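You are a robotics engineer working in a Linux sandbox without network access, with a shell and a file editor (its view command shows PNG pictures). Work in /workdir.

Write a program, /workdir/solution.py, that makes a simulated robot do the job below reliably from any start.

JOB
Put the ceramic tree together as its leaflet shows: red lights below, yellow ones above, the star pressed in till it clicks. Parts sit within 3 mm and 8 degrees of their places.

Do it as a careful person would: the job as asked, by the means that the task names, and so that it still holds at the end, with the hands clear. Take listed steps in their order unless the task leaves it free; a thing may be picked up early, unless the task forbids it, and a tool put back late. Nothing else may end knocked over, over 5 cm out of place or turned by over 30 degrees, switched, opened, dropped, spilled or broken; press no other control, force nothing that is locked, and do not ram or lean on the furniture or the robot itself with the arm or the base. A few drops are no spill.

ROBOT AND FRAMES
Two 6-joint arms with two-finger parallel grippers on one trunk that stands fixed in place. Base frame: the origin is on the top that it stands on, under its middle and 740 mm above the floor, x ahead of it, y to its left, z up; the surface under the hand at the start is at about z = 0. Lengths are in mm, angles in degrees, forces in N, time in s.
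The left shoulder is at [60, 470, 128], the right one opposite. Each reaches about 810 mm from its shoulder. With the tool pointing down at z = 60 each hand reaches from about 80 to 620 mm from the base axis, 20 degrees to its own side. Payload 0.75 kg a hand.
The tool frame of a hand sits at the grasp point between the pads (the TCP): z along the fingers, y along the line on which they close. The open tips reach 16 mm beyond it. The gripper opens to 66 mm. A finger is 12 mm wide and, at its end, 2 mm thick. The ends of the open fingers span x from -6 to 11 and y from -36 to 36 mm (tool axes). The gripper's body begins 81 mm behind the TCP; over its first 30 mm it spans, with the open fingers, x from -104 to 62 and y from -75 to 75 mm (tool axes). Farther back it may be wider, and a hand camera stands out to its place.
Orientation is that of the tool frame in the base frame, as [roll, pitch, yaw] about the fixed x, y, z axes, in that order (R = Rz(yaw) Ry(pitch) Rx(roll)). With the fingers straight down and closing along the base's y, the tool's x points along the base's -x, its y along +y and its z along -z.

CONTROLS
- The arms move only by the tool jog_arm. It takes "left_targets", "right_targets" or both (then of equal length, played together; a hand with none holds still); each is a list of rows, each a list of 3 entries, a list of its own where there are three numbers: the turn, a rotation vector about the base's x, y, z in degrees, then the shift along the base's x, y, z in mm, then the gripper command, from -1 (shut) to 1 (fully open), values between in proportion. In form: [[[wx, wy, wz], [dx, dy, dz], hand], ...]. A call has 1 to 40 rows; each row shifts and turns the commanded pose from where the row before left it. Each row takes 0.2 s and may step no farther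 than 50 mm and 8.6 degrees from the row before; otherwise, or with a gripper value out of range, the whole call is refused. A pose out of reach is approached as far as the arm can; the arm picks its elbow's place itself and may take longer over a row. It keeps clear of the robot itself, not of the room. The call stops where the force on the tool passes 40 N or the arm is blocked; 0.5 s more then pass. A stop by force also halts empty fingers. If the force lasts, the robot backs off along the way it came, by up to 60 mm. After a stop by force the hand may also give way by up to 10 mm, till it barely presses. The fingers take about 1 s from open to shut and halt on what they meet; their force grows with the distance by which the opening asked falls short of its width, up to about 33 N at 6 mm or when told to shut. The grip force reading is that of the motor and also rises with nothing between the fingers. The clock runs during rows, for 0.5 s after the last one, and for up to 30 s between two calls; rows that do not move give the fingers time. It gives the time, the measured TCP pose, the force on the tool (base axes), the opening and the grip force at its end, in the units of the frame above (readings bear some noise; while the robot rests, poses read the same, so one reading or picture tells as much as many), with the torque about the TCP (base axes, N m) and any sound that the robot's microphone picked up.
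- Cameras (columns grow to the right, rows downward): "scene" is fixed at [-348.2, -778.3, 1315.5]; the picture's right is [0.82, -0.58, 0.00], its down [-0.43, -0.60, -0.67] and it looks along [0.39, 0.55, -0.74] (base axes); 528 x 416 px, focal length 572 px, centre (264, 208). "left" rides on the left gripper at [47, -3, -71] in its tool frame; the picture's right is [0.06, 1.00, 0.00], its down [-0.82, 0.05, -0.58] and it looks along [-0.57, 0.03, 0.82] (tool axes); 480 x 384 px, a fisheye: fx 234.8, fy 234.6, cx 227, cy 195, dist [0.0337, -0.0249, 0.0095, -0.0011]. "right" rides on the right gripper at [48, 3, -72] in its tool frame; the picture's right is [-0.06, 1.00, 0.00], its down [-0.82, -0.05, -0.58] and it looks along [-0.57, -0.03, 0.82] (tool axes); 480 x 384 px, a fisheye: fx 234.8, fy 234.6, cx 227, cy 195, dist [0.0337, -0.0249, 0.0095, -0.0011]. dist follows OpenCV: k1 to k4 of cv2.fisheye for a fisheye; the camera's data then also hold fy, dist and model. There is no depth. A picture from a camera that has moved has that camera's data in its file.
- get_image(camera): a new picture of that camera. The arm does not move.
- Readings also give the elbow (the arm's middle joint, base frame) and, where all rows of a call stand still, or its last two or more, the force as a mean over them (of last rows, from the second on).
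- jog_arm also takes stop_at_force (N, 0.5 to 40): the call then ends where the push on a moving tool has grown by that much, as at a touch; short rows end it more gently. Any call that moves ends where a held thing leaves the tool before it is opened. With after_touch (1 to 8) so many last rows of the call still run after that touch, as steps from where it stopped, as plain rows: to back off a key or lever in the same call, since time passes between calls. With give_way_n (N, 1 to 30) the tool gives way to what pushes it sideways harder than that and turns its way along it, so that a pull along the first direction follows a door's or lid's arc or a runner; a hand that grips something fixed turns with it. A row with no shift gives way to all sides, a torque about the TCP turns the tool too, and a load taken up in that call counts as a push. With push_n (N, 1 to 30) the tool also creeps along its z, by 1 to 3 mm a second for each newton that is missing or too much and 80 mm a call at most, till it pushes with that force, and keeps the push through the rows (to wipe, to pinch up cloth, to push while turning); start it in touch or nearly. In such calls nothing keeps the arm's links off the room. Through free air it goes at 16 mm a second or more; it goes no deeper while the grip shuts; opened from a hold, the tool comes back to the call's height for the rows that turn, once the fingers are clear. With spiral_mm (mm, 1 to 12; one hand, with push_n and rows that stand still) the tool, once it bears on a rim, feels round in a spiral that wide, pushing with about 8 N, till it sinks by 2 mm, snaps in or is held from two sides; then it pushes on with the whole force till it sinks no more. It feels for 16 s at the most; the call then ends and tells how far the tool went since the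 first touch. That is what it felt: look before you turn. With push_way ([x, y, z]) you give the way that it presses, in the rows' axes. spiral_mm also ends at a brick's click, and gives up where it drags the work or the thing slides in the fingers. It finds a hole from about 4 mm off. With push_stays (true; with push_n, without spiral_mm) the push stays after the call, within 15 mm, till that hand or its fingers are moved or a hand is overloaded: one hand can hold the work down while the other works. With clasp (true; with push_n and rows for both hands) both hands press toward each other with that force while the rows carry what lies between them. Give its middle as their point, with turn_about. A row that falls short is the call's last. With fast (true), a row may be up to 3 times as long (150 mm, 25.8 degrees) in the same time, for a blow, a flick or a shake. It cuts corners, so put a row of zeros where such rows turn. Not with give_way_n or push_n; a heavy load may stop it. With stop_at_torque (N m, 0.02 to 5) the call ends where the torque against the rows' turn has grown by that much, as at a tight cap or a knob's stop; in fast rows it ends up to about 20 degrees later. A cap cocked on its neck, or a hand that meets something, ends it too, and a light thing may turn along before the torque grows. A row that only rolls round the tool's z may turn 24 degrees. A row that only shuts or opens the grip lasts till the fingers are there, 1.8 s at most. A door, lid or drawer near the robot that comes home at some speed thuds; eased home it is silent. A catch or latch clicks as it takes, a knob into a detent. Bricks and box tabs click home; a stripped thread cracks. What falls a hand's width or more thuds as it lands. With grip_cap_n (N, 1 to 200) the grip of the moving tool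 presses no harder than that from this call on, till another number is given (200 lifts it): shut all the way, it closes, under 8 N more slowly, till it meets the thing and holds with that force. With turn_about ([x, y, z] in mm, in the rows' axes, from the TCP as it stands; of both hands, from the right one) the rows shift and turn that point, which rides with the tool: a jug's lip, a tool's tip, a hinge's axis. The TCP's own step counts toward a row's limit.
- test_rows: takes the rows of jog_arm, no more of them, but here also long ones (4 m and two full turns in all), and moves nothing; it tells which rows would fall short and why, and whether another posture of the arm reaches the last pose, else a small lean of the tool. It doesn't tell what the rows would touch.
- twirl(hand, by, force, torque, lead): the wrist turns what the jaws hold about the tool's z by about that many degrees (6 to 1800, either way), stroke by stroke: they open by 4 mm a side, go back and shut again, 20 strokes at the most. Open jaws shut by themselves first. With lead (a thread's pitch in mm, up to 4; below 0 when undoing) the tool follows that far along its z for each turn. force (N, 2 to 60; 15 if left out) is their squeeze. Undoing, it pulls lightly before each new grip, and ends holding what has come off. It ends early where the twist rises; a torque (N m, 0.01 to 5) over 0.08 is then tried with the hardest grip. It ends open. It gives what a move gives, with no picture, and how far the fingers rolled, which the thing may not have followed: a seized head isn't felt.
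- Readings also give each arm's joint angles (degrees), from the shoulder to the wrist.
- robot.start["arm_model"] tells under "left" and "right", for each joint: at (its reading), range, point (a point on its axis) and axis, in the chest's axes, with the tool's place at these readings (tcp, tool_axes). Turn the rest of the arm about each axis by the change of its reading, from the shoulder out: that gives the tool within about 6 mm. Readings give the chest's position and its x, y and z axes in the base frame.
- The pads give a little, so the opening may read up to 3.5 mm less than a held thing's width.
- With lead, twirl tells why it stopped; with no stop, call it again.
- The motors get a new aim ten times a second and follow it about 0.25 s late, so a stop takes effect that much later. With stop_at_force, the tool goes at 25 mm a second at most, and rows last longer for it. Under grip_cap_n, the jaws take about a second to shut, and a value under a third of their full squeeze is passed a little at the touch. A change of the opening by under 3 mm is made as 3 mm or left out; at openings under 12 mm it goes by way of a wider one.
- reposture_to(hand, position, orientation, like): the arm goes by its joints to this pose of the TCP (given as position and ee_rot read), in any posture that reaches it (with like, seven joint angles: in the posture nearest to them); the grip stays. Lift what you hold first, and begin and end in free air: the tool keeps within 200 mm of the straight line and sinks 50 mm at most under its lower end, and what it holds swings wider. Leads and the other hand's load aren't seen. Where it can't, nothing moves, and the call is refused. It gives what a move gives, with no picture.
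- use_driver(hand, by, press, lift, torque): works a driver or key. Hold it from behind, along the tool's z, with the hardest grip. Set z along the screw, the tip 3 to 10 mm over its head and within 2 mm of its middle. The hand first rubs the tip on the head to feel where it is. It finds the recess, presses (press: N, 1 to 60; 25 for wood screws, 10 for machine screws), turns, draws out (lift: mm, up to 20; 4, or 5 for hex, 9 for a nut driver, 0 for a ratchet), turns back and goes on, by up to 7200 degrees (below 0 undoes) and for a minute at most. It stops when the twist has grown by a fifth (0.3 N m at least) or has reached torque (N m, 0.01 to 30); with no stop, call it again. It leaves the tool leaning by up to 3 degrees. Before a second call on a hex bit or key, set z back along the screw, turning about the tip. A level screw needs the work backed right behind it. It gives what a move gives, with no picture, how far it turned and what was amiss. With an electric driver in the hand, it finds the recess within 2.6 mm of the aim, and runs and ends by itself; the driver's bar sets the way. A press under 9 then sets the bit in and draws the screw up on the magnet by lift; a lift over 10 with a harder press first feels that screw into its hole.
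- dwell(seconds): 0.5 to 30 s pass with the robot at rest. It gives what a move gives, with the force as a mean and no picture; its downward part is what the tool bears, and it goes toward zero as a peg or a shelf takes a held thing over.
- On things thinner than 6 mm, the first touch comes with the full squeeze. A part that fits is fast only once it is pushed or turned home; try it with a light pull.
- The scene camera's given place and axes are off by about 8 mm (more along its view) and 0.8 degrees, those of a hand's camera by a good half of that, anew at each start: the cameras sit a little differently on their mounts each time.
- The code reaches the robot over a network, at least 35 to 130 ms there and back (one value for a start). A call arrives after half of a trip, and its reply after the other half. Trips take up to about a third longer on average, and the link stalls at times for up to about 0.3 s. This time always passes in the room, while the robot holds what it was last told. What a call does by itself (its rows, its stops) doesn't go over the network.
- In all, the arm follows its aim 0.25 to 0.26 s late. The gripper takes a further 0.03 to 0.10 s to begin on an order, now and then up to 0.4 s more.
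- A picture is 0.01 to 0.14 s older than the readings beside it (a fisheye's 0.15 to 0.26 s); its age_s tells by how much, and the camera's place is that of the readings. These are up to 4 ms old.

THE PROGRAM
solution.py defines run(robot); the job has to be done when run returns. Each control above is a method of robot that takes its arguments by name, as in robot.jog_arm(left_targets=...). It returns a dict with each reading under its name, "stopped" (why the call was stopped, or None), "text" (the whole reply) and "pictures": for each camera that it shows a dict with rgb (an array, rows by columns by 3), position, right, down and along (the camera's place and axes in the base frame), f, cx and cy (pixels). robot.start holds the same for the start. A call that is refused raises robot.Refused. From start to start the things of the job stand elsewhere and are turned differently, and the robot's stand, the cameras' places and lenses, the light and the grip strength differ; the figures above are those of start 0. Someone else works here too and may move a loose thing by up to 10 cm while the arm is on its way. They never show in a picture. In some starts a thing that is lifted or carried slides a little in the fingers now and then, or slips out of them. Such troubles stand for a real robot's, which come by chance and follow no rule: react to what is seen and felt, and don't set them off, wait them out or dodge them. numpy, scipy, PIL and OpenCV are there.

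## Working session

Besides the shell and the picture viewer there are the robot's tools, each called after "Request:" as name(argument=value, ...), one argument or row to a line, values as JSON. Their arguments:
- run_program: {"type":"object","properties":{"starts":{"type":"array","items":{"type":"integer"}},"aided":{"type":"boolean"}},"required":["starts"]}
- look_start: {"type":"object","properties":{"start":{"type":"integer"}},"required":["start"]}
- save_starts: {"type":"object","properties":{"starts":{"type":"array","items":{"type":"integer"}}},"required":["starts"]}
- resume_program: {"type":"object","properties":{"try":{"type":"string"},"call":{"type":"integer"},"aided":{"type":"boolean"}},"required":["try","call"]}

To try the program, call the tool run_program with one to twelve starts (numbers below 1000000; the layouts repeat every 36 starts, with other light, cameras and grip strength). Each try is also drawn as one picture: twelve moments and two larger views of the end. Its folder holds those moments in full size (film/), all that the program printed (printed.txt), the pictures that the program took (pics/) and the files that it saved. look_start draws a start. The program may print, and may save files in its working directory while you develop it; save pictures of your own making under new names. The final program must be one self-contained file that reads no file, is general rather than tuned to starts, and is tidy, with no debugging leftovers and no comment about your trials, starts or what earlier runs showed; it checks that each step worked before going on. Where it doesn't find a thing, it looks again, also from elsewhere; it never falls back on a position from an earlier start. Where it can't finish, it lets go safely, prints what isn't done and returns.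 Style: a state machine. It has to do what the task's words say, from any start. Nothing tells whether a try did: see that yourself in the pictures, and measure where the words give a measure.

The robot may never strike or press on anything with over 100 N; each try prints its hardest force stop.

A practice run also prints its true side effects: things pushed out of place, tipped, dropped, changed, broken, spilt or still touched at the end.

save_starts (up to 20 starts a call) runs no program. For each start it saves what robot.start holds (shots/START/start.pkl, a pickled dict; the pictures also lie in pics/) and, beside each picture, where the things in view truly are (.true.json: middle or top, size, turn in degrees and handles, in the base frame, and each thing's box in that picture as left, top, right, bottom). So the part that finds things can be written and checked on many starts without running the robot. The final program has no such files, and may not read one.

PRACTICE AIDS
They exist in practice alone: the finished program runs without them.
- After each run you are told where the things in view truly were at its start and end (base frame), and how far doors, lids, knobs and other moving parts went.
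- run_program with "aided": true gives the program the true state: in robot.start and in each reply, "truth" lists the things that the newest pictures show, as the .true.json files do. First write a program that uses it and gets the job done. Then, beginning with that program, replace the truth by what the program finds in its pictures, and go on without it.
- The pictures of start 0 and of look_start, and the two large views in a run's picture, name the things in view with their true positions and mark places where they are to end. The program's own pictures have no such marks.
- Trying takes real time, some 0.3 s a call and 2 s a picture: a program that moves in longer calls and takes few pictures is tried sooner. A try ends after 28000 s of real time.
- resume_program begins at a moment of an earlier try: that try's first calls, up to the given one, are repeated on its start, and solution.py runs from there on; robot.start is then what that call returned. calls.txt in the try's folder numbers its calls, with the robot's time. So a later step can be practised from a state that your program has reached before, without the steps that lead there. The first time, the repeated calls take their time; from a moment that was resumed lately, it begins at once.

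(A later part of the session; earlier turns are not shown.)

```bash
cd /workdir; cat src/h_job.py
```

```text
# --------------------------------------------------------------------------------------- job

class Step:
    """One place of the tree: which shape goes there, on which carrier, and where in the carrier's frame."""

    def __init__(self, shape, carrier, socket=None):
        self.shape, self.carrier, self.socket = shape, carrier, socket
        self.seat = shift(z=carrier.platform) if socket is None else shift(*socket) @ shift(z=-STEM_LENGTH)
        self.part, self.troubles, self.misses = None, 0, 0
        self.tried = []  # the tool's poses in which the step has run into trouble


def leaflet_steps():
    """The steps in the leaflet's order."""
    return [Step(LARGE, BASE), *(Step(RED, LARGE, socket) for socket in LARGE.sockets),
            Step(MEDIUM, LARGE), *(Step(YELLOW, MEDIUM, socket) for socket in MEDIUM.sockets),
            Step(SMALL, MEDIUM), Step(STAR, SMALL, SMALL.sockets[0])]


class Plan(NamedTuple):
    """Which arm takes which part by which hold, and whether it gets to the tree without a stop on the table."""

    cost: float
    arm: Arm
    part: Part
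    hold: np.ndarray
    direct: bool


class Builder:
    """The state machine. Every state is a method that returns the next state.

    After `survey`, each part goes through choose, inspect, grasp, deliver, stack or insert, and check.
    `set_down` is a stop on the table for a new hold, and `search` looks for a part that is missing.
    `review` comes before each further tier and after `press`. Any trouble leads to `recover`.
    """

    PARKING = {"left": (300, 500, 310), "right": (300, -500, 310)}
    SURVEY = {  # places, yaws and tilts of the hands, from which their cameras cover the table
        "right": [(300, -120, 280, 135, 5), (280, -130, 290, 0, 8), (370, -130, 290, 0, 30), (300, -40, 270, 65, 22)],
        "left": [(280, 170, 290, 0, 8), (370, 170, 290, 0, 30), (310, 130, 280, -125, 10),
                 (340, 330, 280, -165, 0), (280, 470, 290, 0, 8), (370, 470, 290, 0, 30), (300, 420, 290, 90, 10)]}
    ALLOWANCES = (0.65, 0.65, 0.65, -0.4, 1.7)  # how far short of a socket a peg is aimed, by its misses so far
    MOST_TROUBLES = 14

    def __init__(self, robot):
        self.robot, self.calibration, self.room = robot, Calibration(), Room()
        self.arms = {side: Arm(robot, side, self.calibration) for side in SHOULDERS}
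        self.steps = leaflet_steps()
        self.arm, self.step, self.plan, self.first_view = self.arms["left"], self.steps[0], None, None
        self.surveyed, self.reviewed, self.clicked = False, True, False

    def run(self):
        state = self.survey
        while state:
            try:
                state = state()
            except TROUBLES as trouble:
                print(f"{self.step.shape.name}: {trouble}")
                state = self.recover

    # ----- states

    def survey(self):
        """Look over the table with both hands, calibrate them, and note the parts and the clutter."""
        views = []
        for arm in self.arms.values():
            self.arm = arm
            arm.bend_elbow()
        for side, other in (("left", "right"), ("right", "left")):
            self.park(self.arms[other])
            self.arm, own = self.arms[side], []
            for x, y, z, yaw, tilt in self.SURVEY[side]:
                self.travel(shift(x, y, z) @ hand_down(yaw, tilt))
                own.append(self.arm.look())
            self.arm.adjust_camera(own)
            views += own
        for shape, pose in calibrate(self.calibration, views).items():
            self.room.add_ceramic(shape, pose)
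        for view in views:
            self.room.note(view)
        self.surveyed = True
        return self.choose

    def choose(self):
        """Take up the first open step, and choose the part and the arm for it."""
        step = next((step for step in self.steps if step.part is None), None)
        if self.step.troubles > self.MOST_TROUBLES:
            return self.finish
        if step is None and not self.clicked:
            self.step = self.steps[-1]
            return self.press
        if not self.reviewed and (step is None or step.socket is None):
            return self.review
        if step is None:
            return self.finish
        self.step = step
        if self.carrier is None or not self.room.loose(step.shape):
            return self.search
        if not self.carrier.squared:
            self.use(self.arms["left"])
            self.locate(self.carrier)
        plans = [plan for plan in map(self.plan_for, self.in_the_way()) if plan.arm]
        self.plan = min(plans or map(self.plan_for, self.room.loose(step.shape)), key=lambda plan: plan.cost)
        if self.plan.arm is None:
            self.use(self.arms["left" if self.plan.part.middle[1] > -100 else "right"])
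            self.locate(self.plan.part)
            raise Trouble("no hand can bring it to its place")
        return self.inspect

    def search(self):
        """Look round the table from near by, till the missing part turns up."""
        shape = self.step.carrier if self.carrier is None else self.step.shape
        places = [np.array([x, y, 15.0]) for x in (0, 150, 310, 470) for y in range(-220, 700 if x else 300, 170)]
        self.room.false_places.clear()
        self.step.troubles += 1
        while places and self.step.troubles <= self.MOST_TROUBLES:
            places.sort(key=lambda place: -length(place - self.arm.tool[:3, 3]))
            place = places.pop()
            self.use(self.arms["left" if place[1] > -100 else "right"])
            self.travel(self.planner().viewpoint(self.arm, place[None], 240 + 20 * (self.step.troubles % 5)))
            view = self.look()
            fit = isinstance(shape, Scalloped) and self.find_loose(view, shape)
            if fit:
                self.room.add_ceramic(shape, fit.pose)
            if fit or self.room.loose(shape):
                return self.choose
        self.step.troubles += 4
        raise Trouble(f"found no {shape.name}")

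    def inspect(self):
        """Measure the chosen part from near by, and plan anew with what was seen."""
        arm, part = self.use(self.plan.arm), self.plan.part
        try:
            self.first_view = self.locate(part)
        except Gone:
            return self.choose
        if self.seated(part):
            return self.check
        part.inspections += 1
        self.plan = self.plan_for(part)
        return self.grasp if self.plan.arm is arm else self.choose

    def grasp(self):
        """Take the part, checking its place from above, the width of the grip and how it hangs in the fingers."""
        arm, part, grip = self.arm, self.plan.part, self.plan.part.shape.grip
        up = -(part.pose @ self.plan.hold)[:3, 2] if part.toppled else part.top_side
        self.travel(shift(*HOVER * up) @ part.pose @ self.plan.hold)
        if not self.confirm(part, [self.first_view, self.look()]):
            raise Trouble(f"the {part.shape.name} is not where it was")
        tool = part.pose @ self.plan.hold
        arm.set_opening(grip.width + grip.spare)
        arm.approach(shift(*28 * up) @ tool, PADS, (5,), across=1.5)
        arm.approach(shift(*4 * up) @ tool, PADS, (8, 4), across=1.0)
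        if arm.lower(tool, PADS, stride=5, firmness=5) > 3:
            raise Trouble("the fingers met something on the way down")
        arm.set_opening(0)
        if not -4 < arm.opening - grip.width < 2.5:
            raise Trouble(f"the fingers closed to {arm.opening:.0f} mm")
        in_hand = inverse(arm.tool) @ part.pose
        part.in_hand = shift(y=-carry(in_hand, part.shape.middle)[1]) @ in_hand
        arm.load = part
        self.room.bare |= self.room.ground_of(part)
        arm.rise(HOVER)
        self.look(fit_new_load)
        return self.deliver

    def deliver(self):
        """Decide whether the held part goes to the tree or to a stop on the table."""
        if self.arm.load.askew or not self.plan_for(self.arm.load).direct:
            return self.set_down
        return self.stack if self.step.socket is None else self.insert

    def set_down(self):
        """Rest the held part on a free spot from which either hand can take it by a better hold."""
        arm, part = self.arm, self.arm.load
        planner, held = self.planner(), (inverse(part.in_hand)[None], np.zeros(1))
        _, _, rest = min((planner.relay(arm, taker, part, self.seats_for(part), *held) for taker in self.arms.values()),
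                         key=lambda option: option[0])
        if rest is None:
            raise Trouble("there is no room to set it down")
        release = rest @ on_rim(part.shape, inverse(part.in_hand))
        self.travel(shift(z=HOVER) @ release @ inverse(part.in_hand))
        self.look()
        tool, foot = release @ inverse(part.in_hand), part.in_hand[:3, 3]
        arm.approach(shift(z=5) @ tool, foot, (8, 4), across=2)
        arm.lower(shift(z=-8) @ tool, foot, stride=2, firmness=2.5)
        self.let_go()
        part.pose, part.seen_from, part.squared = rest, 0.0, False
        part.set_downs += 1
        if part.set_downs > 2:
            raise Trouble("it has been set down again")
        return self.choose

    def stack(self):
        """Lower the held tier on to its carrier's tenon; the small tier does not show which way it fits."""
        arm, part = self.arm, self.arm.load
        self.locate(self.carrier)
        for _ in range(1 if part.shape.square else 2):
            seat = self.best_seat()
            self.travel(shift(z=HOVER) @ seat @ inverse(part.in_hand))
            self.look()
            tool, foot = seat @ inverse(part.in_hand), part.in_hand[:3, 3]
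            arm.approach(shift(z=TENON_HEIGHT + 3) @ tool, foot, (9, 5, 2), across=0.6)
            above = arm.lower(shift(z=-6) @ tool, foot, stride=4, firmness=4) - 6
            if 3.5 < above < TENON_HEIGHT - 3:  # it is on the tenon, and rubs on it
                above = arm.lower(shift(z=-6) @ tool, foot, stride=4, firmness=7) - 6
            NOTES.append(f'[above {above:.1f}]')
            if -5 < above < TENON_HEIGHT / 2:
                self.let_go()
                return self.check
            arm.rise(HOVER - above)
            if not part.shape.square:
                part.in_hand = part.in_hand @ turn(2, 45)
        raise Trouble(f"it came to rest {above:.0f} mm above its seat")

    def insert(self):
        """Put the held peg's stem into its socket; watch that it sinks in and that the tier does not tip under it.

        Where the stem comes down on the rim, the height of that touch tells how far from the camera it really is.
        """
        arm, part, carrier, step = self.arm, self.arm.load, self.carrier, self.step
        on_carrier = self.hover_over_socket()
        tool, tip = carrier.pose @ on_carrier @ shift(z=STEM_LENGTH) @ inverse(part.in_hand), part.in_hand[:3, 3]
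        mouth = carry(tool, tip)
        sight = unit(mouth - carry(tool, arm.mount[:3, 3]))
        allowance = self.ALLOWANCES[step.misses % len(self.ALLOWANCES)]
        tool = shift(*-allowance * unit(sight[:2]) - part.shape.range_error * sight[:2]) @ tool
        arm.approach(shift(z=3.7) @ tool, tip, (8, 5.5, 3, 1.3), across=0.45)
        for depth in (1.7, 4.0, 6.4):
            arm.lower(shift(z=-depth) @ tool, tip, stride=8, firmness=6)
            view = self.look(fit_load if part.shape is STAR else None)
            moved = socket_shift(view, carrier.shape, carrier.pose, step.socket)
            NOTES.append(f'[in {(mouth - carry(arm.tool, part.in_hand[:3, 3]))[2]:.1f} {moved if moved is None else moved[2].round(1)}]')
            if moved is not None:
                sunk = (mouth + moved - carry(arm.tool, part.in_hand[:3, 3]))[2]
                if sunk > 0.75 * depth - 1.4 and -moved[2] < 1.2 + 0.25 * depth:
                    continue
                farther = 0.8 * np.clip(-sunk - 0.5, -1, 3) / -sight[2]
                part.in_hand = shift(*farther * unit(tip - arm.mount[:3, 3])) @ part.in_hand
                NOTES.append(f'[farther {farther:.1f}]')
            step.misses += 1
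            arm.ease_up(depth + 5.5)
            raise Trouble("the stem missed the socket")
        NOTES.append(f'[slope {length(sight[:2]) / -sight[2]:.1f} range {(mouth - carry(tool, tip))[:2] @ unit(sight[:2]):.1f} seen {(mouth + moved - carry(arm.tool, part.in_hand[:3, 3]))[:2] @ unit(sight[:2]):.1f}]')
        self.let_go()
        return self.check

    def check(self):
        """See that the part stays in its seat."""
        part, view = self.plan.part, self.look()
        if isinstance(part.shape, Peg):
            part.pose, self.reviewed = self.nearest_seat(part.pose), False
            NOTES.append(f'[share {colour_share(view, part.shape, part.pose):.2f}]')
            if self.missing([part], view):
                self.room.parts.remove(part)
                raise Trouble("it has not stayed in its socket")
        else:
            if not self.confirm(part, [view]):
                self.locate(part)
            NOTES.append(f'[gap {twist(inverse(self.nearest_seat(part.pose)) @ part.pose).round(1)}]')
            if not self.seated(part):
                raise Trouble("it is not in its seat")
        self.step.part, part.mounted, part.squared = part, True, True
        return self.choose

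    def press(self):
        """Press the star home, with a fingertip on each side of its top, till it clicks."""
        star, planner = self.step.part, self.planner(without=self.step.part)
        tilts = np.tile((0, 12, 25), 2)
        holds = shift(z=STAR_SHOULDER) @ hand_down(np.repeat((90, 270), 3), tilts) @ shift(*-FINGERTIPS)
        costs = {arm: planner.cost(arm, star.pose @ holds, hand_points(20)) + (tilts / 15) ** 2 + (arm is not self.arm)
                 + strain(arm.joints_for(shift(z=25) @ star.pose @ holds)) for arm in self.arms.values()}
        arm = self.use(min(costs, key=lambda arm: costs[arm].min()))
        hold, self.reviewed = holds[costs[arm].argmin()], False
        if self.missing([star], self.locate(self.carrier)):
            self.step.troubles += 1
            return self.review
        self.travel(shift(z=35) @ star.pose @ hold)
        fit = refit([self.look()], STAR, star.pose)
        NOTES.append(f'[star fit {fit and (fit.pose - star.pose)[:3, 3].round(1)} cost {costs[arm].min():.1f}]')
        tool, clicks = (fit.pose if fit else star.pose) @ hold, arm.clicks
        arm.set_opening(20)
        try:
            arm.approach(shift(z=18) @ tool, FINGERTIPS, (5,), across=1.2)
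            arm.approach(shift(z=4) @ tool, FINGERTIPS, (5, 2), across=0.8)
            for depth in np.arange(-1, 18, 1.5):
                if arm.clicks == clicks:
                    arm.step_to(carry(tool, FINGERTIPS) - (0, 0, depth), FINGERTIPS, trust=0)
                    NOTES.append(f'{depth}:{(carry(arm.tool, FINGERTIPS) - carry(tool, FINGERTIPS))[2]:.1f}/{self.robot.log[-1][2][arm.side + "_wrist_force"][2]:.0f}')
        finally:
            self.clicked = arm.clicks > clicks
        if not self.clicked:
            raise Trouble("it has not clicked")
        arm.rise(40)
        arm.set_opening(Arm.FULL_OPENING)
        return self.choose

    def review(self):
        """Look the tree over, and take up again any step whose peg is gone."""
        done = [step for step in self.steps if step.part]
        self.use(self.arms["left"])
        view = self.locate([step.part for step in done if step.socket is None][-1])
        missing = self.missing([step.part for step in done if step.socket is not None], view)
        for step in done:
            if step.part in missing:
                print(f"a {step.shape.name} is missing from the tree")
                self.room.parts.remove(step.part)
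                step.part, step.troubles = None, step.troubles + 3
                self.clicked &= step.shape is not STAR
        self.reviewed = True
        return self.choose

    def recover(self):
        """Get the hand clear, find out whether it still holds its part, and go on from there."""
        arm, part, after = self.arm, self.plan and self.plan.part, self.choose
        self.step.troubles += 1
        self.step.tried.append(arm.tool)
        if part:
            part.failures += 1
        if arm.load and arm.opening < arm.load.shape.grip.width - 5:
            after = self.lose_load()
        try:
            if arm.load is None and arm.grip == -1:
                arm.set_opening(arm.opening + 10)
            arm.rise(np.clip(300 - arm.tool[2, 3], 0, 30))
            if arm.load is None:
                arm.set_opening(Arm.FULL_OPENING)
        except TROUBLES as trouble:
            print(f"while backing off: {trouble}")
        if self.step.troubles > self.MOST_TROUBLES:
            return self.give_up
        if not self.surveyed:
            return self.survey
        return self.deliver if arm.load else after

    def give_up(self):
        """Leave a held part on the table, or else on whatever is under the hand."""
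        arm = self.arm
        for way_out in (self.set_down, self.lower_load):
            try:
                if arm.load:
                    way_out()
            except TROUBLES as trouble:
                print(f"while letting go: {trouble}")
        return self.finish

    def finish(self):
        """Take the hand clear, and tell what is not done."""
        try:
            self.arm.set_opening(Arm.FULL_OPENING)
            self.arm.load = None
            self.park(self.arm)
        except TROUBLES as trouble:
            print(f"while clearing the hand: {trouble}")
        undone = [f"{step.shape.name} not in place" for step in self.steps if step.part is None]
        if not self.clicked:
            undone.append("star not pressed in")
        print(f"Not done: {', '.join(undone)}." if undone else "The tree is put together.")

    # ----- planning

    @property
    def carrier(self):
        return self.room.part(self.step.carrier)

    def planner(self, without=None):
        return Planner(self.room, self.step.tried, without)

    def in_the_way(self):
        """The loose parts that the large tier, once it is on the base, would cover or hem in against a shoulder."""
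        def caught(part):
            gap = length((carry(part.pose, part.shape.hull) - self.carrier.pose[:3, 3])[:, :2]).min() - LARGE.radius
            return gap < (25 if min(length((part.middle - at)[:2]) for at in SHOULDERS.values()) < 190 else 8)

        others = [part for part in self.room.parts if part.shape not in (BASE, LARGE) and part.failures < 4]
        return list(filter(caught, others)) if self.step.shape is LARGE else []

    def seats(self):
        """The poses that the step's part may have on the tree."""
        turns = np.arange(0, 360, 15 if self.step.shape in (RED, YELLOW) else 90)
        return self.carrier.pose @ self.step.seat @ turn(2, turns)

    def seats_for(self, part):
        """The step's seats; for a part whose turn has not come, poses above them."""
        return self.seats() if part.shape is self.step.shape else shift(z=120) @ self.seats()

    def nearest_seat(self, pose):
        return min(self.seats(), key=lambda seat: abs(wrap(heading(seat[:, 0]) - heading(pose[:, 0]))))

    def seated(self, part):
        gap = twist(inverse(self.nearest_seat(part.pose)) @ part.pose)
        return part.shape is self.step.shape and length(gap[:3]) < 6 and length(gap[3:]) < 8

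    def best_seat(self):
        arm, seats, hold = self.arm, self.seats(), inverse(self.arm.load.in_hand)
        costs = self.planner().mounting(arm, arm.load.shape, seats, hold[None])[:, 0]
        if costs.min() > Planner.WORST_COST:
            raise Trouble("its place is out of reach")
        return seats[np.argmin(costs + np.abs(arm.joints_for(seats @ hold) - arm.joints).max(1) / 200)]

    def plan_for(self, part):
        """The cheapest way to bring the part to the tree or, if its turn has not come, out of the way."""
        planner, seats = self.planner(without=part), self.seats_for(part)
        if part.in_hand is None:
            picks = {arm: planner.pick(arm, part) for arm in self.arms.values()}
            picks = {arm: pick for arm, pick in picks.items() if len(pick[0])}
        else:
            picks = {self.arm: (inverse(part.in_hand)[None], np.zeros(1))}
        plans = [Plan(planner.WORST_COST, None, part, None, False)]
        for arm, pick in picks.items() if part.shape is self.step.shape else ():
            cost, hold = planner.direct(arm, part, seats, *pick)
            plans.append(Plan(cost, arm, part, hold, True))
        relay_cost = planner.RELAY_COST * (1 + part.set_downs)
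        if min(plan.cost for plan in plans) > relay_cost + 1:
            for arm, pick in picks.items():
                for taker in self.arms.values():
                    cost, hold, _ = planner.relay(arm, taker, part, seats, *pick)
                    plans.append(Plan(cost + relay_cost, arm, part, hold, False))
        change_of_hands = 0.3 * part.inspections
        plan = min(plans, key=lambda plan: plan.cost + change_of_hands * (plan.arm is not self.arm))
        return plan._replace(cost=plan.cost + part.failures if plan.arm else np.inf)

    # ----- moving

    def use(self, arm):
        """Go on with this arm, once the other is out of its way."""
        if arm is not self.arm:
            self.park(self.arm)
        self.arm = arm
        return arm

    def park(self, arm):
        self.arm = arm
        self.travel(shift(*self.PARKING[arm.side]) @ hand_down(0, 8))

    def travel(self, tool):
        self.arm.follow(self.planner().way(self.arm, tool))

    def hover_over_socket(self):
        """Bring the held peg close over its socket and measure the tier there; return the seat on that tier."""
        arm, part, carrier = self.arm, self.arm.load, self.carrier
        seat = self.best_seat()
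        on_carrier = inverse(carrier.pose) @ seat
        self.travel(shift(z=STEM_LENGTH + HOVER) @ seat @ inverse(part.in_hand))
        if not self.confirm(carrier, [self.look()]):
            self.locate(carrier)
            self.travel(shift(z=STEM_LENGTH + HOVER) @ carrier.pose @ on_carrier @ inverse(part.in_hand))
        tool = carrier.pose @ on_carrier @ inverse(part.in_hand)
        arm.approach(shift(z=STEM_LENGTH + 14) @ tool, part.in_hand[:3, 3], (4,), across=1.5)
        if not self.confirm(carrier, [self.look()]):
            raise Trouble(f"cannot make out the {carrier.shape.name} under it")
        return on_carrier

    def lower_load(self):
        part = self.arm.load
        table = carry(self.arm.tool @ part.in_hand, part.shape.hull)[:, 2].min()
        self.arm.lower(shift(z=-table - 5) @ self.arm.tool, PADS, stride=6, firmness=3)
        self.let_go()

    def let_go(self):
        arm, part = self.arm, self.arm.load
        part.pose, part.in_hand, part.askew, arm.load = arm.tool @ part.in_hand, None, False, None
        arm.set_opening(part.shape.grip.width + part.shape.grip.spare)
        arm.rise(HOVER)
        arm.set_opening(Arm.FULL_OPENING)

    def lose_load(self):
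        """Reckon where the part that has slipped out may have landed; return the state that looks for it."""
        part = self.arm.load
        print(f"the {part.shape.name} has slipped out of the fingers")
        part.pose, part.in_hand, part.askew, self.arm.load = self.arm.tool @ part.in_hand, None, False, None
        seat = self.nearest_seat(part.pose)
        off_seat = length((part.pose - seat)[:2, 3])
        if isinstance(part.shape, Scalloped):
            part.pose, part.squared = upright(part.pose, seat[2, 3] if off_seat < 50 else 0), False
            return self.inspect
        if off_seat < 8 and part.shape is self.step.shape:
            return self.check
        self.room.parts.remove(part)
        return self.choose

    # ----- looking

    def look(self, measure_load=fit_load):
        """Take a picture; measure the load in it, and note what it shows of the table."""
        view, load = self.arm.look(), self.arm.load
        if load and self.arm.opening < load.shape.grip.width - 5:
            raise Trouble("the hand is empty")
        if load and measure_load and not load.askew:
            before, in_hand = load.in_hand, measure_load(view, load.shape, load.in_hand)
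            load.askew = in_hand is None
            if load.askew:
                raise Trouble("cannot tell how it lies in the fingers")
            load.in_hand = in_hand
            if length(twist(inverse(before) @ in_hand)[3:]) > 7:
                raise Trouble("it has swung in the fingers")
            view.develop()
        self.room.note(view)
        return view

    def move(self, part, pose):
        """Take note of a part's new pose; the whole tree goes with a mounted part."""
        change = pose @ inverse(part.pose)
        for other in self.room.parts:
            if other is part or part.mounted and other.mounted:
                other.pose = change @ other.pose
        part.seen_from = 0.0
        if isinstance(part.shape, Peg):
            self.room.merge(part)

    def confirm(self, part, views):
        """Measure the part anew; tell whether it is still about where it was."""
        fit = refit(views, part.shape, part.pose) if part in self.room.parts else None
        if fit:
            self.move(part, fit.pose)
        return fit is not None

    def find_loose(self, view, shape):
        """Fit of the base or of a tier anywhere in the view, or None."""
        fit = find_scalloped(view, shape)
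        fit = fit and refit([view], shape, upright(fit.pose, 0))
        if fit or shape is BASE:
            return fit
        others = self.room.ceramics(but=shape)
        return find_leaning(view, shape, others) or find_toppled(view, shape, others)

    def locate(self, part):
        """Look at the part, from new sides if need be, till its pose is certain; return that view."""
        shape, earlier = part.shape, []
        distance = 275 if self.arm.holds_tier else 150 + shape.radius
        while len(earlier) < 5 and part in self.room.parts:
            points = carry(part.pose, np.concatenate(shape.pieces[:2])[::4])
            farther = 1 + 0.15 * len(earlier)
            earlier.append(self.planner().viewpoint(self.arm, points, farther * distance, earlier, part.top_side))
            self.travel(earlier[-1])
            view = self.look()
            fit = refit([view], shape, part.pose)
            if fit is None:
                loose_tier = isinstance(shape, Scalloped) and not part.mounted
                fit = self.find_loose(view, shape) if loose_tier else find_again(view, shape, part.pose)
                part.squared &= fit is None or (part.mounted and shape is not BASE)
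            if fit and part in self.room.parts:
                square = fit.pose if part.squared or isinstance(shape, Peg) else squared_up(fit)
                self.move(part, fit.pose if square is None else square)
                if square is not None:
                    part.squared = True
                    return view
        if part.mounted:
            raise Trouble(f"cannot make out the {shape.name}")
        self.room.discard(part)
        raise Gone(f"the {shape.name} is no longer where it was")

    def missing(self, pegs, view):
        """The pegs that show in their sockets neither in this view nor in three more, each from another side."""
        missing, earlier = [], []
        while True:
            unseen = [peg for peg in pegs if colour_share(view, peg.shape, peg.pose) < 0.5]
            earlier = earlier if unseen[:1] == pegs[:1] else []
            if len(earlier) == 3:
                missing.append(unseen.pop(0))
                earlier = []
            pegs = unseen
            if not pegs:
                return missing
            points = carry(pegs[0].pose, pegs[0].shape.pieces[0][::8])
            earlier.append(self.planner().viewpoint(self.arm, points, 190, earlier))
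            self.travel(earlier[-1])
            view = self.look()


def run(robot):
    Builder(robot).run()
```

```bash
cd /workdir; cat src/e_arm.py; cat src/d_finding.py
```

```text
# --------------------------------------------------------------------------------------- arm

class Trouble(Exception):
    """A step has not gone as planned."""


class Gone(Trouble):
    """A loose part is not to be found at its place."""


TROUBLES = (Trouble, ValueError, LookupError, cv2.error)  # all but the first: a fit or a plan has broken down


def read_pose(reply, side):
    pose = shift(*reply[side + "_position"])
    pose[:3, :3] = Rotation.from_euler("xyz", reply[side + "_ee_rot"], degrees=True).as_matrix()
    return pose


def paced(side, corners):
    """Joint angles, one set for each row, along the straight legs between these sets; slow at both ends."""
    dense = np.concatenate([between(a, b, 12) for a, b in zip(corners, corners[1:])])
    tools = forward(side, dense)
    strides = np.c_[length(np.diff(tools[:, :3, 3], axis=0)) / 28,
                    length(twist(tools[1:] @ inverse(tools[:-1]))[:, 3:]) / 5.5, np.abs(np.diff(dense, axis=0)) / 6]
    progress = np.r_[0, np.cumsum(strides.max(1) + 1e-9)]
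    times = np.linspace(0, 1, int(1.6 * progress[-1]) + 2)[1:]
    marks = progress[-1] * (times - 0.6 * np.sin(2 * np.pi * times) / (2 * np.pi))
    return np.stack([np.interp(marks, progress, angles) for angles in dense.T], -1)


class Arm:
    """One arm with its gripper and its camera.

    Friction lets each joint rest anywhere in a band about its aim, and the arm's weight draws the
    shoulder's band aside. `aim` is the reckoned aim of the joints; every reading corrects it.
    """

    PLAY = np.array([0.11, 0.65, 0.33, 0.11, 0.09, 0.17])
    SHOULDER_JOINT = np.eye(6)[1]
    NEIGHBOURS = np.mgrid[-3:4, -3:4, -3:4].reshape(3, -1).T
    CAMERA_OFFSETS = np.mgrid[-1:2, -1:2, -1:2].reshape(3, -1).T * (7, 7, 13)  # from its given seat, in its own axes
    FULL_OPENING = 66.0

    def __init__(self, robot, side, calibration):
        self.robot, self.side, self.calibration = robot, side, calibration
        self.load, self.grip, self.clicks = None, 1.0, 0
        self.take_reading(robot.start)
        self.aim = self.joints + self.band(self.joints)[0]
        picture = robot.start["pictures"][side]
        camera = shift(*picture["position"])
        camera[:3, :3] = Rotation.from_matrix(np.c_[picture["right"], picture["down"], picture["along"]]).as_matrix()
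        self.lens, self.white_balance = Lens(picture), np.ones(3)
        self.mount = inverse(read_pose(robot.start, side)) @ camera

    def take_reading(self, reply):
        self.joints = backward(self.side, read_pose(reply, self.side))
        self.opening = reply[self.side + "_opening"]
        self.clicks += any(sound in str(reply.get("heard")) for sound in ("click", "snap"))

    def tool_at(self, joints):
        return self.calibration.tool_at(self.side, joints)

    def joints_for(self, tool):
        return self.calibration.joints_for(self.side, tool)

    @property
    def tool(self):
        return self.tool_at(self.joints)

    @property
    def holds_tier(self):
        return self.load is not None and isinstance(self.load.shape, Scalloped)

    # ----- the camera

    def look(self):
        return View(self, self.robot.get_image(camera=self.side)["pictures"][self.side]["rgb"])

    def adjust_camera(self, views):
        """Find the camera's true seat from the fingers in these views, and its colour cast from the table."""
        wood = np.concatenate([view.raw[:150][~view.mask[:150]] for view in views]) + 1.0
        wood = wood[wood[:, 0] > 60]
        blueness = wood[:, 2] / wood[:, 0]
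        self.white_balance = 180 * WOOD / np.median(wood[blueness < np.percentile(blueness, 70)], 0)
        fit = best_of(Fit(view, Fingers(view.opening), view.camera @ inverse(self.mount @ shift(*offset)),
                          (4, 4, 6, 0.4, 0.4, 0.4), (24, 16, 10, 6, 3, 2), self.lens.dark_corners)
                      for view in views for offset in self.CAMERA_OFFSETS)
        if fit.quality < 0.65:
            raise Trouble(f"the {self.side} camera cannot make out the fingers")
        self.mount = inverse(fit.in_camera)
        for view in views:
            view.develop()

    def behind_load(self):
        """Mask of what the load hides from the camera."""
        if self.load is None:
            return np.zeros(self.lens.size, bool)
        return grow(self.lens.silhouette(self.load.shape, inverse(self.mount) @ self.load.in_hand), 3)

    def would_see(self, tools, points):
        """The share of the points that the camera has in free sight from each of these tool poses."""
        pixels = self.lens.project(carry(inverse(tools @ self.mount), points))
        return self.lens.shows(pixels, self.lens.behind_fingers(self.mount, self.opening) | self.behind_load()).mean(-1)

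    # ----- the joints

    def band(self, joints):
        """How far each joint's aim lies ahead of it on average, and by how much it may differ from that."""
        reach = length((links(self.side, joints)[1][:3, 3] - SHOULDERS[self.side])[:2])
        return (self.SHOULDER_JOINT * (0.95 - reach / 267),
                self.PLAY + self.SHOULDER_JOINT * (max(reach, 270) - 400) / 870)

    def outcome(self, joints, aims):
        """Where the joints come to rest for one aim, or for each of several that lie close together."""
        ahead, play = self.band(aims.reshape(-1, 6)[0])
        return np.clip(joints, aims - ahead - play, aims - ahead + play)

    def order(self, control, **arguments):
        """Call one of the robot's controls for this arm, and check that it has run to its end."""
        try:
            reply = control(**arguments)
            self.take_reading(reply)
            reason = reply["stopped"] or next((reply[key] for key in reply if "out of reach" in key), None)
        except self.robot.Refused as refusal:
            reason = refusal
        if reason:
            self.aim = self.joints
            raise Trouble(f"the {self.side} arm stopped: {reason}")

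    def bend_elbow(self):
        """Leave a stretched posture by way of the joints, since rows may fold the elbow the wrong way from there."""
        for _ in range(5):
            if self.joints[2] > JOINT_MIN[2] + 2:
                return
            tool = forward(self.side, self.joints)
            tool = shift(*80 * unit(SHOULDERS[self.side][:2] - tool[:2, 3]), 20) @ tool
            like = list(self.robot.start[self.side + "_joint angles"])
            like[1], like[3], like[5] = backward(self.side, tool)[[1, 2, 4]].tolist()
            self.order(self.robot.reposture_to, hand=self.side, position=tool[:3, 3].tolist(), like=like,
                       orientation=Rotation.from_matrix(tool[:3, :3]).as_euler("xyz", degrees=True).tolist())
            self.aim = self.joints
        raise Trouble(f"the {self.side} arm stays stretched")

    def jog(self, rows, rest):
        self.order(self.robot.jog_arm, **{self.side + "_targets": rows + [[[0, 0, 0], [0, 0, 0], self.grip]] * rest})

    def send(self, commands, trust=0.5):
        """Give one row for each commanded pose; `trust` is how far a short move's reading corrects the aim."""
        for first in range(0, len(commands), 38):
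            start, expected, command, rows = self.joints, self.joints, forward(self.side, self.aim), []
            for wanted in commands[first:first + 38]:
                spin, move = twist(wanted @ inverse(command))[3:].round(1), (wanted - command)[:3, 3].round(1)
                rows.append([spin.tolist(), move.tolist(), self.grip])
                command = np.c_[(nudge(np.r_[0, 0, 0, spin]) @ command)[:, :3], command[:, 3] + np.r_[move, 0]]
                expected = self.outcome(expected, backward(self.side, command))
            self.jog(rows, min(len(rows), 2))
            weight = np.minimum(trust * (1 + np.abs(self.joints - start) / 5), 1)
            self.aim = backward(self.side, command) + weight * (self.joints - expected)

    def set_opening(self, width):
        self.grip = float(np.clip(2 * width / self.FULL_OPENING - 1, -1, 1))
        self.jog([], 3)

    def follow(self, path):
        """Move through these joint angles, one set for each row, making up for the joints' play."""
        ahead, play = self.band(self.joints)
        edge, passed, aims = np.clip((self.aim - self.joints - ahead) / play, -1, 1), self.joints, []
        for joints in path:
            moving = np.abs(joints - passed) > 0.04
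            edge, passed = np.where(moving, np.sign(joints - passed), edge), np.where(moving, joints, passed)
            ahead, play = self.band(joints)
            aims.append(joints + ahead + edge * play)
        self.send(forward(self.side, aims))

    def slide(self, tool):
        """Move the tool straight to this pose."""
        start = self.tool
        gap = twist(inverse(start) @ tool)
        corners = self.joints_for(start @ nudge(between(np.zeros(6), gap, 2 + int(length(gap[:3]) / 15))))
        self.follow(paced(self.side, np.clip(corners, JOINT_MIN - 4, JOINT_MAX + 4)))

    def rise(self, height):
        self.slide(shift(z=height) @ self.tool)

    def ease_up(self, height):
        """Rise slowly, so that what the hand has tipped settles back without a jolt."""
        self.send([shift(z=z) @ forward(self.side, self.aim) for z in np.arange(0.6, height, 0.6)])

    def step_to(self, place, point, trust=0.5):
        """Bring this point of the tool to a near place by a plain shift, which the arm follows best."""
        command = forward(self.side, self.aim)
        best = wanted = place - carry(self.tool_at(self.outcome(self.joints, self.aim)), point)
        for pitch in (2, 0.6, 0.2):
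            shifts = best + pitch * self.NEIGHBOURS
            commands = command + nudge(np.c_[shifts, 0 * shifts]) - np.eye(4)
            reached = carry(self.tool_at(self.outcome(self.joints, backward(self.side, commands))), [point])[:, 0]
            costs = length((reached - place) * [1, 1, 0.5]) ** 2 + 0.01 * length(shifts - wanted) ** 2
            best = shifts[costs.argmin()]
        self.send([shift(*best) @ command], trust)

    def approach(self, tool, point, heights, across):
        """Come down to the pose by way of these heights, till this point of the tool is that near to its place."""
        self.slide(shift(z=heights[0]) @ tool)
        place = carry(tool, point)
        for height in (*heights[1:], 0):
            self.step_to(place + (0, 0, height), point)
        for _ in range(4):
            if length((carry(self.tool, point) - place)[:2]) < across:
                return
            self.step_to(place, point)
        gap = length(carry(self.tool, point) - place)
        if gap > across + 3:
            raise Trouble(f"the {self.side} arm falls short by {gap:.0f} mm")

    def lower(self, tool, point, stride, firmness):
        """Step down to the pose, or till the hand is held up by `firmness` mm; tell how far it stays above."""
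        place = carry(tool, point)
        aim = above = (carry(self.tool, point) - place)[2]
        while above > 0.7 and above - aim < firmness:
            aim = max(aim - stride, 0) if aim > 0.5 else aim - min(stride, 1.5)
            self.step_to(place + (0, 0, aim), point, trust=0)
            above = (carry(self.tool, point) - place)[2]
        if above - aim > 2.5:
            self.send([shift(z=above - aim - 1) @ forward(self.side, self.aim)], trust=0)
        return above


# ----------------------------------------------------------------------------- finding parts

END_ON = np.cos(np.radians(19))  # a line of sight that is steeper than this runs along a peg
CELL = 3.0
CELLS = np.stack(np.meshgrid(np.arange(-90, 720, CELL), np.arange(-510, 780, CELL), indexing="ij"), -1)


def from_above(view, z, *masks):
    """Which cells of the level z the view shows, and the masks laid out on these cells."""
    pixels = view.project(np.dstack([CELLS, np.full(CELLS.shape[:2], z)]))
    seen = view.shows(pixels)
    return [seen] + [seen & (sample(mask.astype(np.float32), pixels) > 0.5) for mask in masks]


def share_within(cells, inner, outer):
    """For every cell, the share of set cells in a ring around it."""
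    reach = int(outer / CELL)
    distance = CELL * np.hypot(*np.mgrid[-reach:reach + 1, -reach:reach + 1])
    kernel = ((distance >= inner) & (distance <= outer)).astype(np.float32)
    return cv2.filter2D(cells.astype(np.float32), -1, kernel / kernel.sum(), borderType=cv2.BORDER_CONSTANT)


def fit_any_scallop(view, shape, place, slack):
    """The best fit near this place, whichever way the scallops point; the slack's x lies the way it leans."""
    return best_of(Fit(view, shape, place @ turn(2, yaw), slack, (9, 6, 4, 2, 2), axes=turn(2, heading(place[:, 2])))
                   for yaw in np.arange(4) * 90 / shape.count)


def find_scalloped(view, shape, z=0.0):
    """Fit of the base or of a tier that stands at the height z somewhere in the view, or None."""
    colour = view.colour("white") if shape is BASE else grow(grow(view.colour("green"), 5), -4)
    seen, coloured = from_above(view, z + 12, colour)
    body, halo = (0, 0.9 * shape.radius), (1.1 * shape.radius, 1.1 * shape.radius + 15)
    inside, outside = (share_within(coloured, *zone) / (share_within(seen, *zone) + 1e-3) for zone in (body, halo))
    score = (inside - outside) * (share_within(seen, *body) > 0.55)
    for _ in range(3):
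        if score.max() < 0.45:
            break
        peak = CELLS[np.unravel_index(score.argmax(), score.shape)]
        around = length(CELLS - peak) < shape.radius
        x, y = CELLS[around & (score > score.max() - 0.03)].mean(0)
        fit = fit_any_scallop(view, shape, shift(x, y, z), (8, 8, 12, 2, 2, 6))
        if fit.quality > (0.9 if shape is BASE else 0.78):
            return fit
        score[around] = 0
    return None


def stray_rims(view, parts):
    """Mask of the white rims on green that belong to none of these parts."""
    blue = view.channels["blue"]
    ridges = view.colour("white") & (blur(blue, 1) > blur(blue, 3) + 9)
    rims = (ridges & grow(grow(view.colour("green"), -1), 7)).astype(np.uint8)
    for part in parts:
        pose = Fit(view, part.shape, part.pose, (4, 4, 2, 0.5, 0.5, 4), (12, 8, 5, 3)).pose
        loops = view.project(carry(pose, part.shape.points)).reshape(len(part.shape.rims), -1, 2)
        cv2.polylines(rims, list(loops.round().astype(np.int32)), True, 0, 6)
    return rims


def find_leaning(view, shape, others):
    """Fit of a tier that may lean or lie on the tree, or None: random poses are drawn toward the stray rims."""
    rims, dice = stray_rims(view, others), np.random.default_rng(0)
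    pixels = view.lens.pixels[grow(rims, 12) & view.colour("green")]
    if len(pixels) == 0:
        return None
    bearings, leans, yaws, lifts = dice.uniform((0, 0, 0, -100), (360, 55, 360, 150), (30000, 4)).T
    heights = shape.middle[2] + shape.radius * np.sin(np.radians(leans)) + np.maximum(lifts, 0)
    guesses = (turn(2, bearings) @ turn(1, leans) @ turn(2, yaws))[:, None]
    guesses[:, 0, :3, 3] = view.on_level(dice.choice(pixels, len(guesses)), heights)
    for width, kept in ((4, 1000), (4, 600), (3, 400), (2.5, 300), (2, 200), (1.5, 100), (1.2, 40)):
        bands = blur(rims, width) - blur(rims, 2.5 * width)
        scores = sample(bands, view.project(carry(guesses, shape.points[::4] - shape.middle))).mean(-1)
        scores[length(guesses[..., :3, 3] - view.camera[:3, 3]) > 400] = -1
        poses = guesses[np.arange(len(guesses)), scores.argmax(1)][np.argsort(-scores.max(1))[:kept]]
        steps = dice.normal(0, width * np.array([0.6, 0.6, 1.3, 1, 1, 1.7]), (29, 6))
        guesses = poses[:, None] @ nudge(np.r_[[np.zeros(6)], steps])
    fits = [Fit(view, shape, pose @ shift(*-shape.middle), (8, 8, 12, 8, 8, 8), (6, 4, 3, 2, 2)) for pose in poses]
    best = best_of(fit for fit in fits if fit.quality > 0.78 and fit.share_seen > 0.5 and lean(fit.pose) < 55)
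    return best and refit([view], shape, best.pose)


def hole_contrast(view, place):
    """How clearly the view shows a socket's dark hole in the plane of this pose and near it."""
    pitch, margin = 0.25, 16
    steps = pitch * np.arange(-margin - 8, margin + 9)
    plane = np.dstack([*np.meshgrid(steps, steps, indexing="ij"), np.zeros((len(steps),) * 2)])
    pixels = view.project(carry(place, plane))
    seen = view.shows(pixels).astype(np.float32)
    shade = np.log(sample(view.rgb, pixels)[..., 1] + 30)
    distance = pitch * np.hypot(*np.mgrid[-margin:margin + 1, -margin:margin + 1])
    means, shares = [], []
    for inner, outer in ((0, 2.4), (2.8, 4.0)):
        kernel = np.clip((outer - distance) / pitch, 0, 1) * (distance >= inner)
        share, total = (cv2.matchTemplate(image, (kernel / kernel.sum()).astype(np.float32), cv2.TM_CCORR)
                        for image in (seen, shade * seen))
        means.append(total / (share + 1e-6))
        shares.append(share)
    return ((means[1] - means[0]) * (np.minimum(*shares) > 0.8)).max()


def tenon_alignment(view, pose):
    """How well the edges round the top of the base's square tenon run along the axes of this pose; 1 at best."""
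    steps = np.arange(-26, 26.1, 0.5)
    plane = np.dstack(np.broadcast_arrays(steps[:, None], steps, BASE.height))
    pixels = view.project(carry(pose, plane))
    along_x, along_y = np.gradient(blur(sample(view.rgb, pixels)[..., 2], 2))
    near_edges = (np.abs(length(plane[..., :2]) - 19) < 4) & grow(view.shows(pixels), -5)
    weights = np.hypot(along_x, along_y) * near_edges
    return (weights * np.cos(4 * np.arctan2(along_y, along_x))).sum() / (weights.sum() + 200)


def squared_up(fit):
    """The fitted pose, turned by whole scallops till its x lies across a face of the tenon; None if unclear."""
    view, shape = fit.view, fit.shape
    if shape is SMALL or not convincing(fit):
        return fit.pose if convincing(fit) else None
    poses = [fit.pose @ turn(2, yaw) for yaw in np.arange(0, 89, 360 / shape.count)]
    if lean(fit.pose) > 90:
        scores = [abs(pose[2, 0] ** 2 - pose[2, 1] ** 2) for pose in poses]  # it lies on an edge of its tenon
    elif shape is BASE:
        scores = [tenon_alignment(view, pose) for pose in poses]
    else:
        scores = [np.mean([hole_contrast(view, pose @ shift(*socket)) for socket in shape.sockets]) for pose in poses]
    second, best = np.sort(scores)[-2:]
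    return poses[np.argmax(scores)] if best > 1.4 * second + 0.05 else None


def centroid(mask):
    moments = cv2.moments(mask.astype(np.uint8), True)
    return np.array([moments["m10"], moments["m01"]]) / max(moments["m00"], 1)


def blobs_on_wood(view, shape, coloured):
    """Masks of the coloured blobs on wood that have about this shape's size, each with its place."""
    count, labels, stats, middles = cv2.connectedComponentsWithStats(coloured.astype(np.uint8))
    wood = view.colour("wood")
    for label in range(1, count):
        place = view.on_level(middles[label], 7 if shape is STAR else 17)
        distance = length(place - view.camera[:3, 3])
        area = stats[label, cv2.CC_STAT_AREA] * (distance / view.lens.focal[0]) ** 2
        if distance < min(560, 4 * view.camera[2, 3]) and shape.area[0] < area < shape.area[1]:
            blob = labels == label
            surround = grow(blob, 5) & ~grow(blob, 2)
            if wood[surround].mean() > (0.55 if isinstance(shape, Peg) else 0.3):
                yield blob, place


def peg_blobs(view, shape):
    return blobs_on_wood(view, shape, view.colour(shape.colour))


def resting_guesses(view, shape, blob, place, hidden=False):
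    """The shape's resting poses, standing or lying, with the best match to the blob first."""
    rests = [turn(2, yaw) @ shape.lying for yaw in range(0, 360, 12)] + [np.eye(4)] * (shape in (RED, YELLOW))
    guesses = []
    for rest in rests:
        middle = carry(rest, shape.middle)
        pose = shift(*(place - middle)[:2]) @ rest
        for _ in range(2):
            outline = view.silhouette(shape, pose) & ~(view.mask | hidden)
            seen, drawn = view.on_level(np.array([[centroid(blob), centroid(outline)]]), middle[2])[0]
            pose = shift(*seen - drawn) @ pose
        guesses.append(((outline & blob).sum() / (outline | blob).sum(), pose))
    return [pose for _, pose in sorted(guesses, key=lambda guess: -guess[0])]


def fit_peg(view, shape, blob, place):
    """The best fit of a resting peg to this blob."""
    return best_of(Fit(view, shape, pose, (3, 3, 0.5, 0.5, 0.5, 8), (7, 5, 3, 2))
                   for pose in resting_guesses(view, shape, blob, place)[:8])


def find_toppled(view, shape, others):
    """Fit of a tier that lies on its side, or None. Unless the view shows its rims, it is a mere guess."""
    hidden = grow(np.any([view.silhouette(other.shape, other.pose) for other in others], 0), 3)
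    background = view.colour("table") | view.colour("timber") | view.mask | hidden
    glazed = grow(view.colour("green") & ~hidden, 12) & ~background
    for blob, place in blobs_on_wood(view, shape, grow(grow(grow(glazed, 1), -4), 3)):
        guesses = resting_guesses(view, shape, blob, place, hidden)[:8]
        fit = best_of(fit_any_scallop(view, shape, shift(*slide * guess[:2, 2]) @ guess, (7, 7, 0.7, 6, 1, 10))
                      for guess in guesses for slide in (0, -12))
        if convincing(fit) and unit(carry(inverse(fit.pose), view.camera[:3, 3]))[2] > -0.1:
            return fit
        outline = view.silhouette(shape, guesses[0]) & ~(view.mask | hidden)
        if (outline & blob).sum() > 0.65 * (outline | blob).sum():
            fit.pose, fit.quality = guesses[0], 0.0
            return fit
    return None


def convincing(fit):
    return fit.quality > (0.65 if fit.shape is STAR else 0.72)


def refit(views, shape, pose):
    """Fit of a part that is still within a few millimetres of this pose, or None."""
    if isinstance(shape, Scalloped) and lean(pose) > 90:
        fit = Fit(views[-1], shape, pose, (4, 4, 0.7, 3, 3, 4))
        return fit if fit.quality > 0.5 else None  # half of a toppled tier lies in its own shade
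    if isinstance(shape, Scalloped) and lean(pose) > 4:
        fit = Fit(views[-1], shape, pose, (4, 4, 4, 3, 3, 4))
    elif isinstance(shape, Scalloped):
        fit = Fit(views[-1], shape, upright(pose), (4, 4, 2, 0.5, 0.5, 4))
    else:
        if len(views) > 1:
            raised = Fit(views, shape, pose, (3, 3, 5, 0.5, 0.5, 6), (9, 6, 4, 2)).pose
            pose = raised if raised[2, 3] - pose[2, 3] > 3 else pose
        fit = Fit(views[-1], shape, pose, (2, 2, 0.3, 0.5, 0.5, 6))
    return fit if convincing(fit) else None


def find_again(view, shape, pose):
    """Fit of a part that has been moved from this pose, turned as little from it as its shape allows; or None."""
    if isinstance(shape, Peg):
        fits = [fit_peg(view, shape, blob, place) for blob, place in peg_blobs(view, shape)
                if length(place - carry(pose, shape.middle)) < 25]
        return best_of(filter(convincing, fits))
    fit = find_scalloped(view, shape, pose[2, 3])
    return fit and refit([view], shape, upright(turned_like(fit, pose), pose[2, 3]))


def turned_like(fit, pose):
    """The fitted pose, turned by whole scallops to head most nearly as this pose does."""
    gap = heading(pose[:, 0]) - heading(fit.pose[:, 0])
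    return fit.pose @ turn(2, gap - wrap(gap, 360 / fit.shape.count))


def fit_new_load(view, shape, in_hand):
    """The pose in the tool's frame of a part that has just been lifted, which is about this one.

    One picture hardly tells how far off the part is. So it is taken to have kept its height and its lean.
    """
    before = view.tool @ in_hand
    fit = Fit(view, shape, before, (1.5, 0.7, 0.45, 1.5, 0.5, 2.5), mask=view.hand_mask,
              axes=turn(2, heading(view.tool[:, 1]) - 90))
    if convincing(fit) and length(carry(fit.pose - before, shape.middle)) < 2.5:
        return inverse(view.tool) @ fit.pose
    return fit_load(view, shape, in_hand, play=4)


def fit_load(view, shape, in_hand, play=1):
    """The held part's pose in the tool's frame: this one, unless it has clearly slid along its axis or swung.

    Every part can swing about the line between the pads; the star, held by two points, can also cant.
    A light that is seen end on tells nothing. The answer is None where no pose agrees with the view.
    """
    if shape in (RED, YELLOW) and unit(carry(inverse(in_hand), view.arm.mount[:3, 3]))[2] > END_ON:
        return in_hand
    tool, mask = view.tool, view.hand_mask
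    grip = tool @ shift(*PADS) @ turn(1, heading(in_hand[[2, 0], 2]))
    held = inverse(grip) @ tool @ in_hand
    cants = turn(0, (6, -6, 12, -12, 18, -18) if shape is STAR else ())
    slight, wide = [*turn(1, (0, 8, -8, 16, -16)), *cants], turn(1, np.r_[24:70:9, -24:-70:-9])
    changes = (((0, 4, -4, -8), [np.eye(4)], (0.1, 0.3, 3, 1, 0.2, 1.5), 0.06),
               ((0, -5), slight, (0.7, 0.7, 3, 2, 3, 2.5), 0.15 if shape is STAR else 0.22),
               ((0, -6), wide, (2, 0.7, 3, 1.5, 5, 2.5), 0.35))
    chosen, quality = in_hand, Fit(view, shape, tool @ in_hand, np.full(6, 0.02), (2,), mask).quality
    for slides, swings, slack, gain in changes:
        if quality + gain < 1:
            slack, axes = np.multiply(slack, (play, play, 1, 1, 1, 1)), shift(*-grip[:3, 3]) @ grip
            best = best_of(Fit(view, shape, grip @ swing @ held @ shift(z=slide), slack, (6, 4, 3, 2), mask, axes)
                           for slide in slides for swing in swings)
            if best.quality > max(quality + gain, 0.5 + 0.55 * gain):
                chosen, quality = inverse(tool) @ best.pose, best.quality
    return chosen if quality > 0.22 else None


def socket_shift(view, shape, pose, socket):
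    """How far this socket lies from its place, as it does where a push on its rim tips the tier; or None."""
    hinge = pose @ turn(2, heading(socket)) @ shift(TENON_WIDTH / 2 + 8)
    fit = best_of(Fit(view, shape, hinge @ turn(1, angle) @ inverse(hinge) @ pose, (1, 1, 1, 3, 3, 1), (6, 4, 2, 2))
                  for angle in (0, 3, 6, 10))
    return carry(fit.pose - pose, socket) if fit.quality > 0.5 else None


def colour_share(view, shape, pose):
    """The share of a peg's top that has the peg's colour in the view; 0 where the hand hides it."""
    outline = grow(view.silhouette(shape, pose), -1)
    return (outline & view.colour(shape.colour)).sum() / max((outline & ~view.mask).sum(), 0.5 * outline.sum(), 1)


def calibrate(calibration, views):
    """Calibrate the arms on the base and the tiers that these views show; return the poses of those.

    The views are gone through twice, since the calibrated arms find parts that were missed at first.
    """
    landmarks, used = [], set()
    for view in views * 2:
        for shape in (BASE, LARGE, MEDIUM, SMALL):
            fit = None if (view, shape) in used else find_scalloped(view, shape)
            if fit is None:
                continue
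            used.add((view, shape))
            middle = shift(*shape.middle)
            known = [index for other, index in landmarks if other is shape
                     and length((calibration.landmarks[index] - fit.pose)[:2, 3]) < 45]
            index = known[-1] if known else calibration.add_landmark(upright(fit.pose, 0) @ middle)
            landmarks.append((shape, index))
            fit = Fit(view, shape, turned_like(fit, calibration.landmarks[index]), (9, 9, 9, 5, 5, 5), (3, 2))
            calibration.add_sighting(view.arm.side, view.joints, index, view.arm.mount @ fit.in_camera @ middle,
                                     fit.information)
            calibration.solve()
    return {shape: upright(calibration.landmarks[index], 0) for shape, index in sorted(landmarks, key=landmarks.count)}
```

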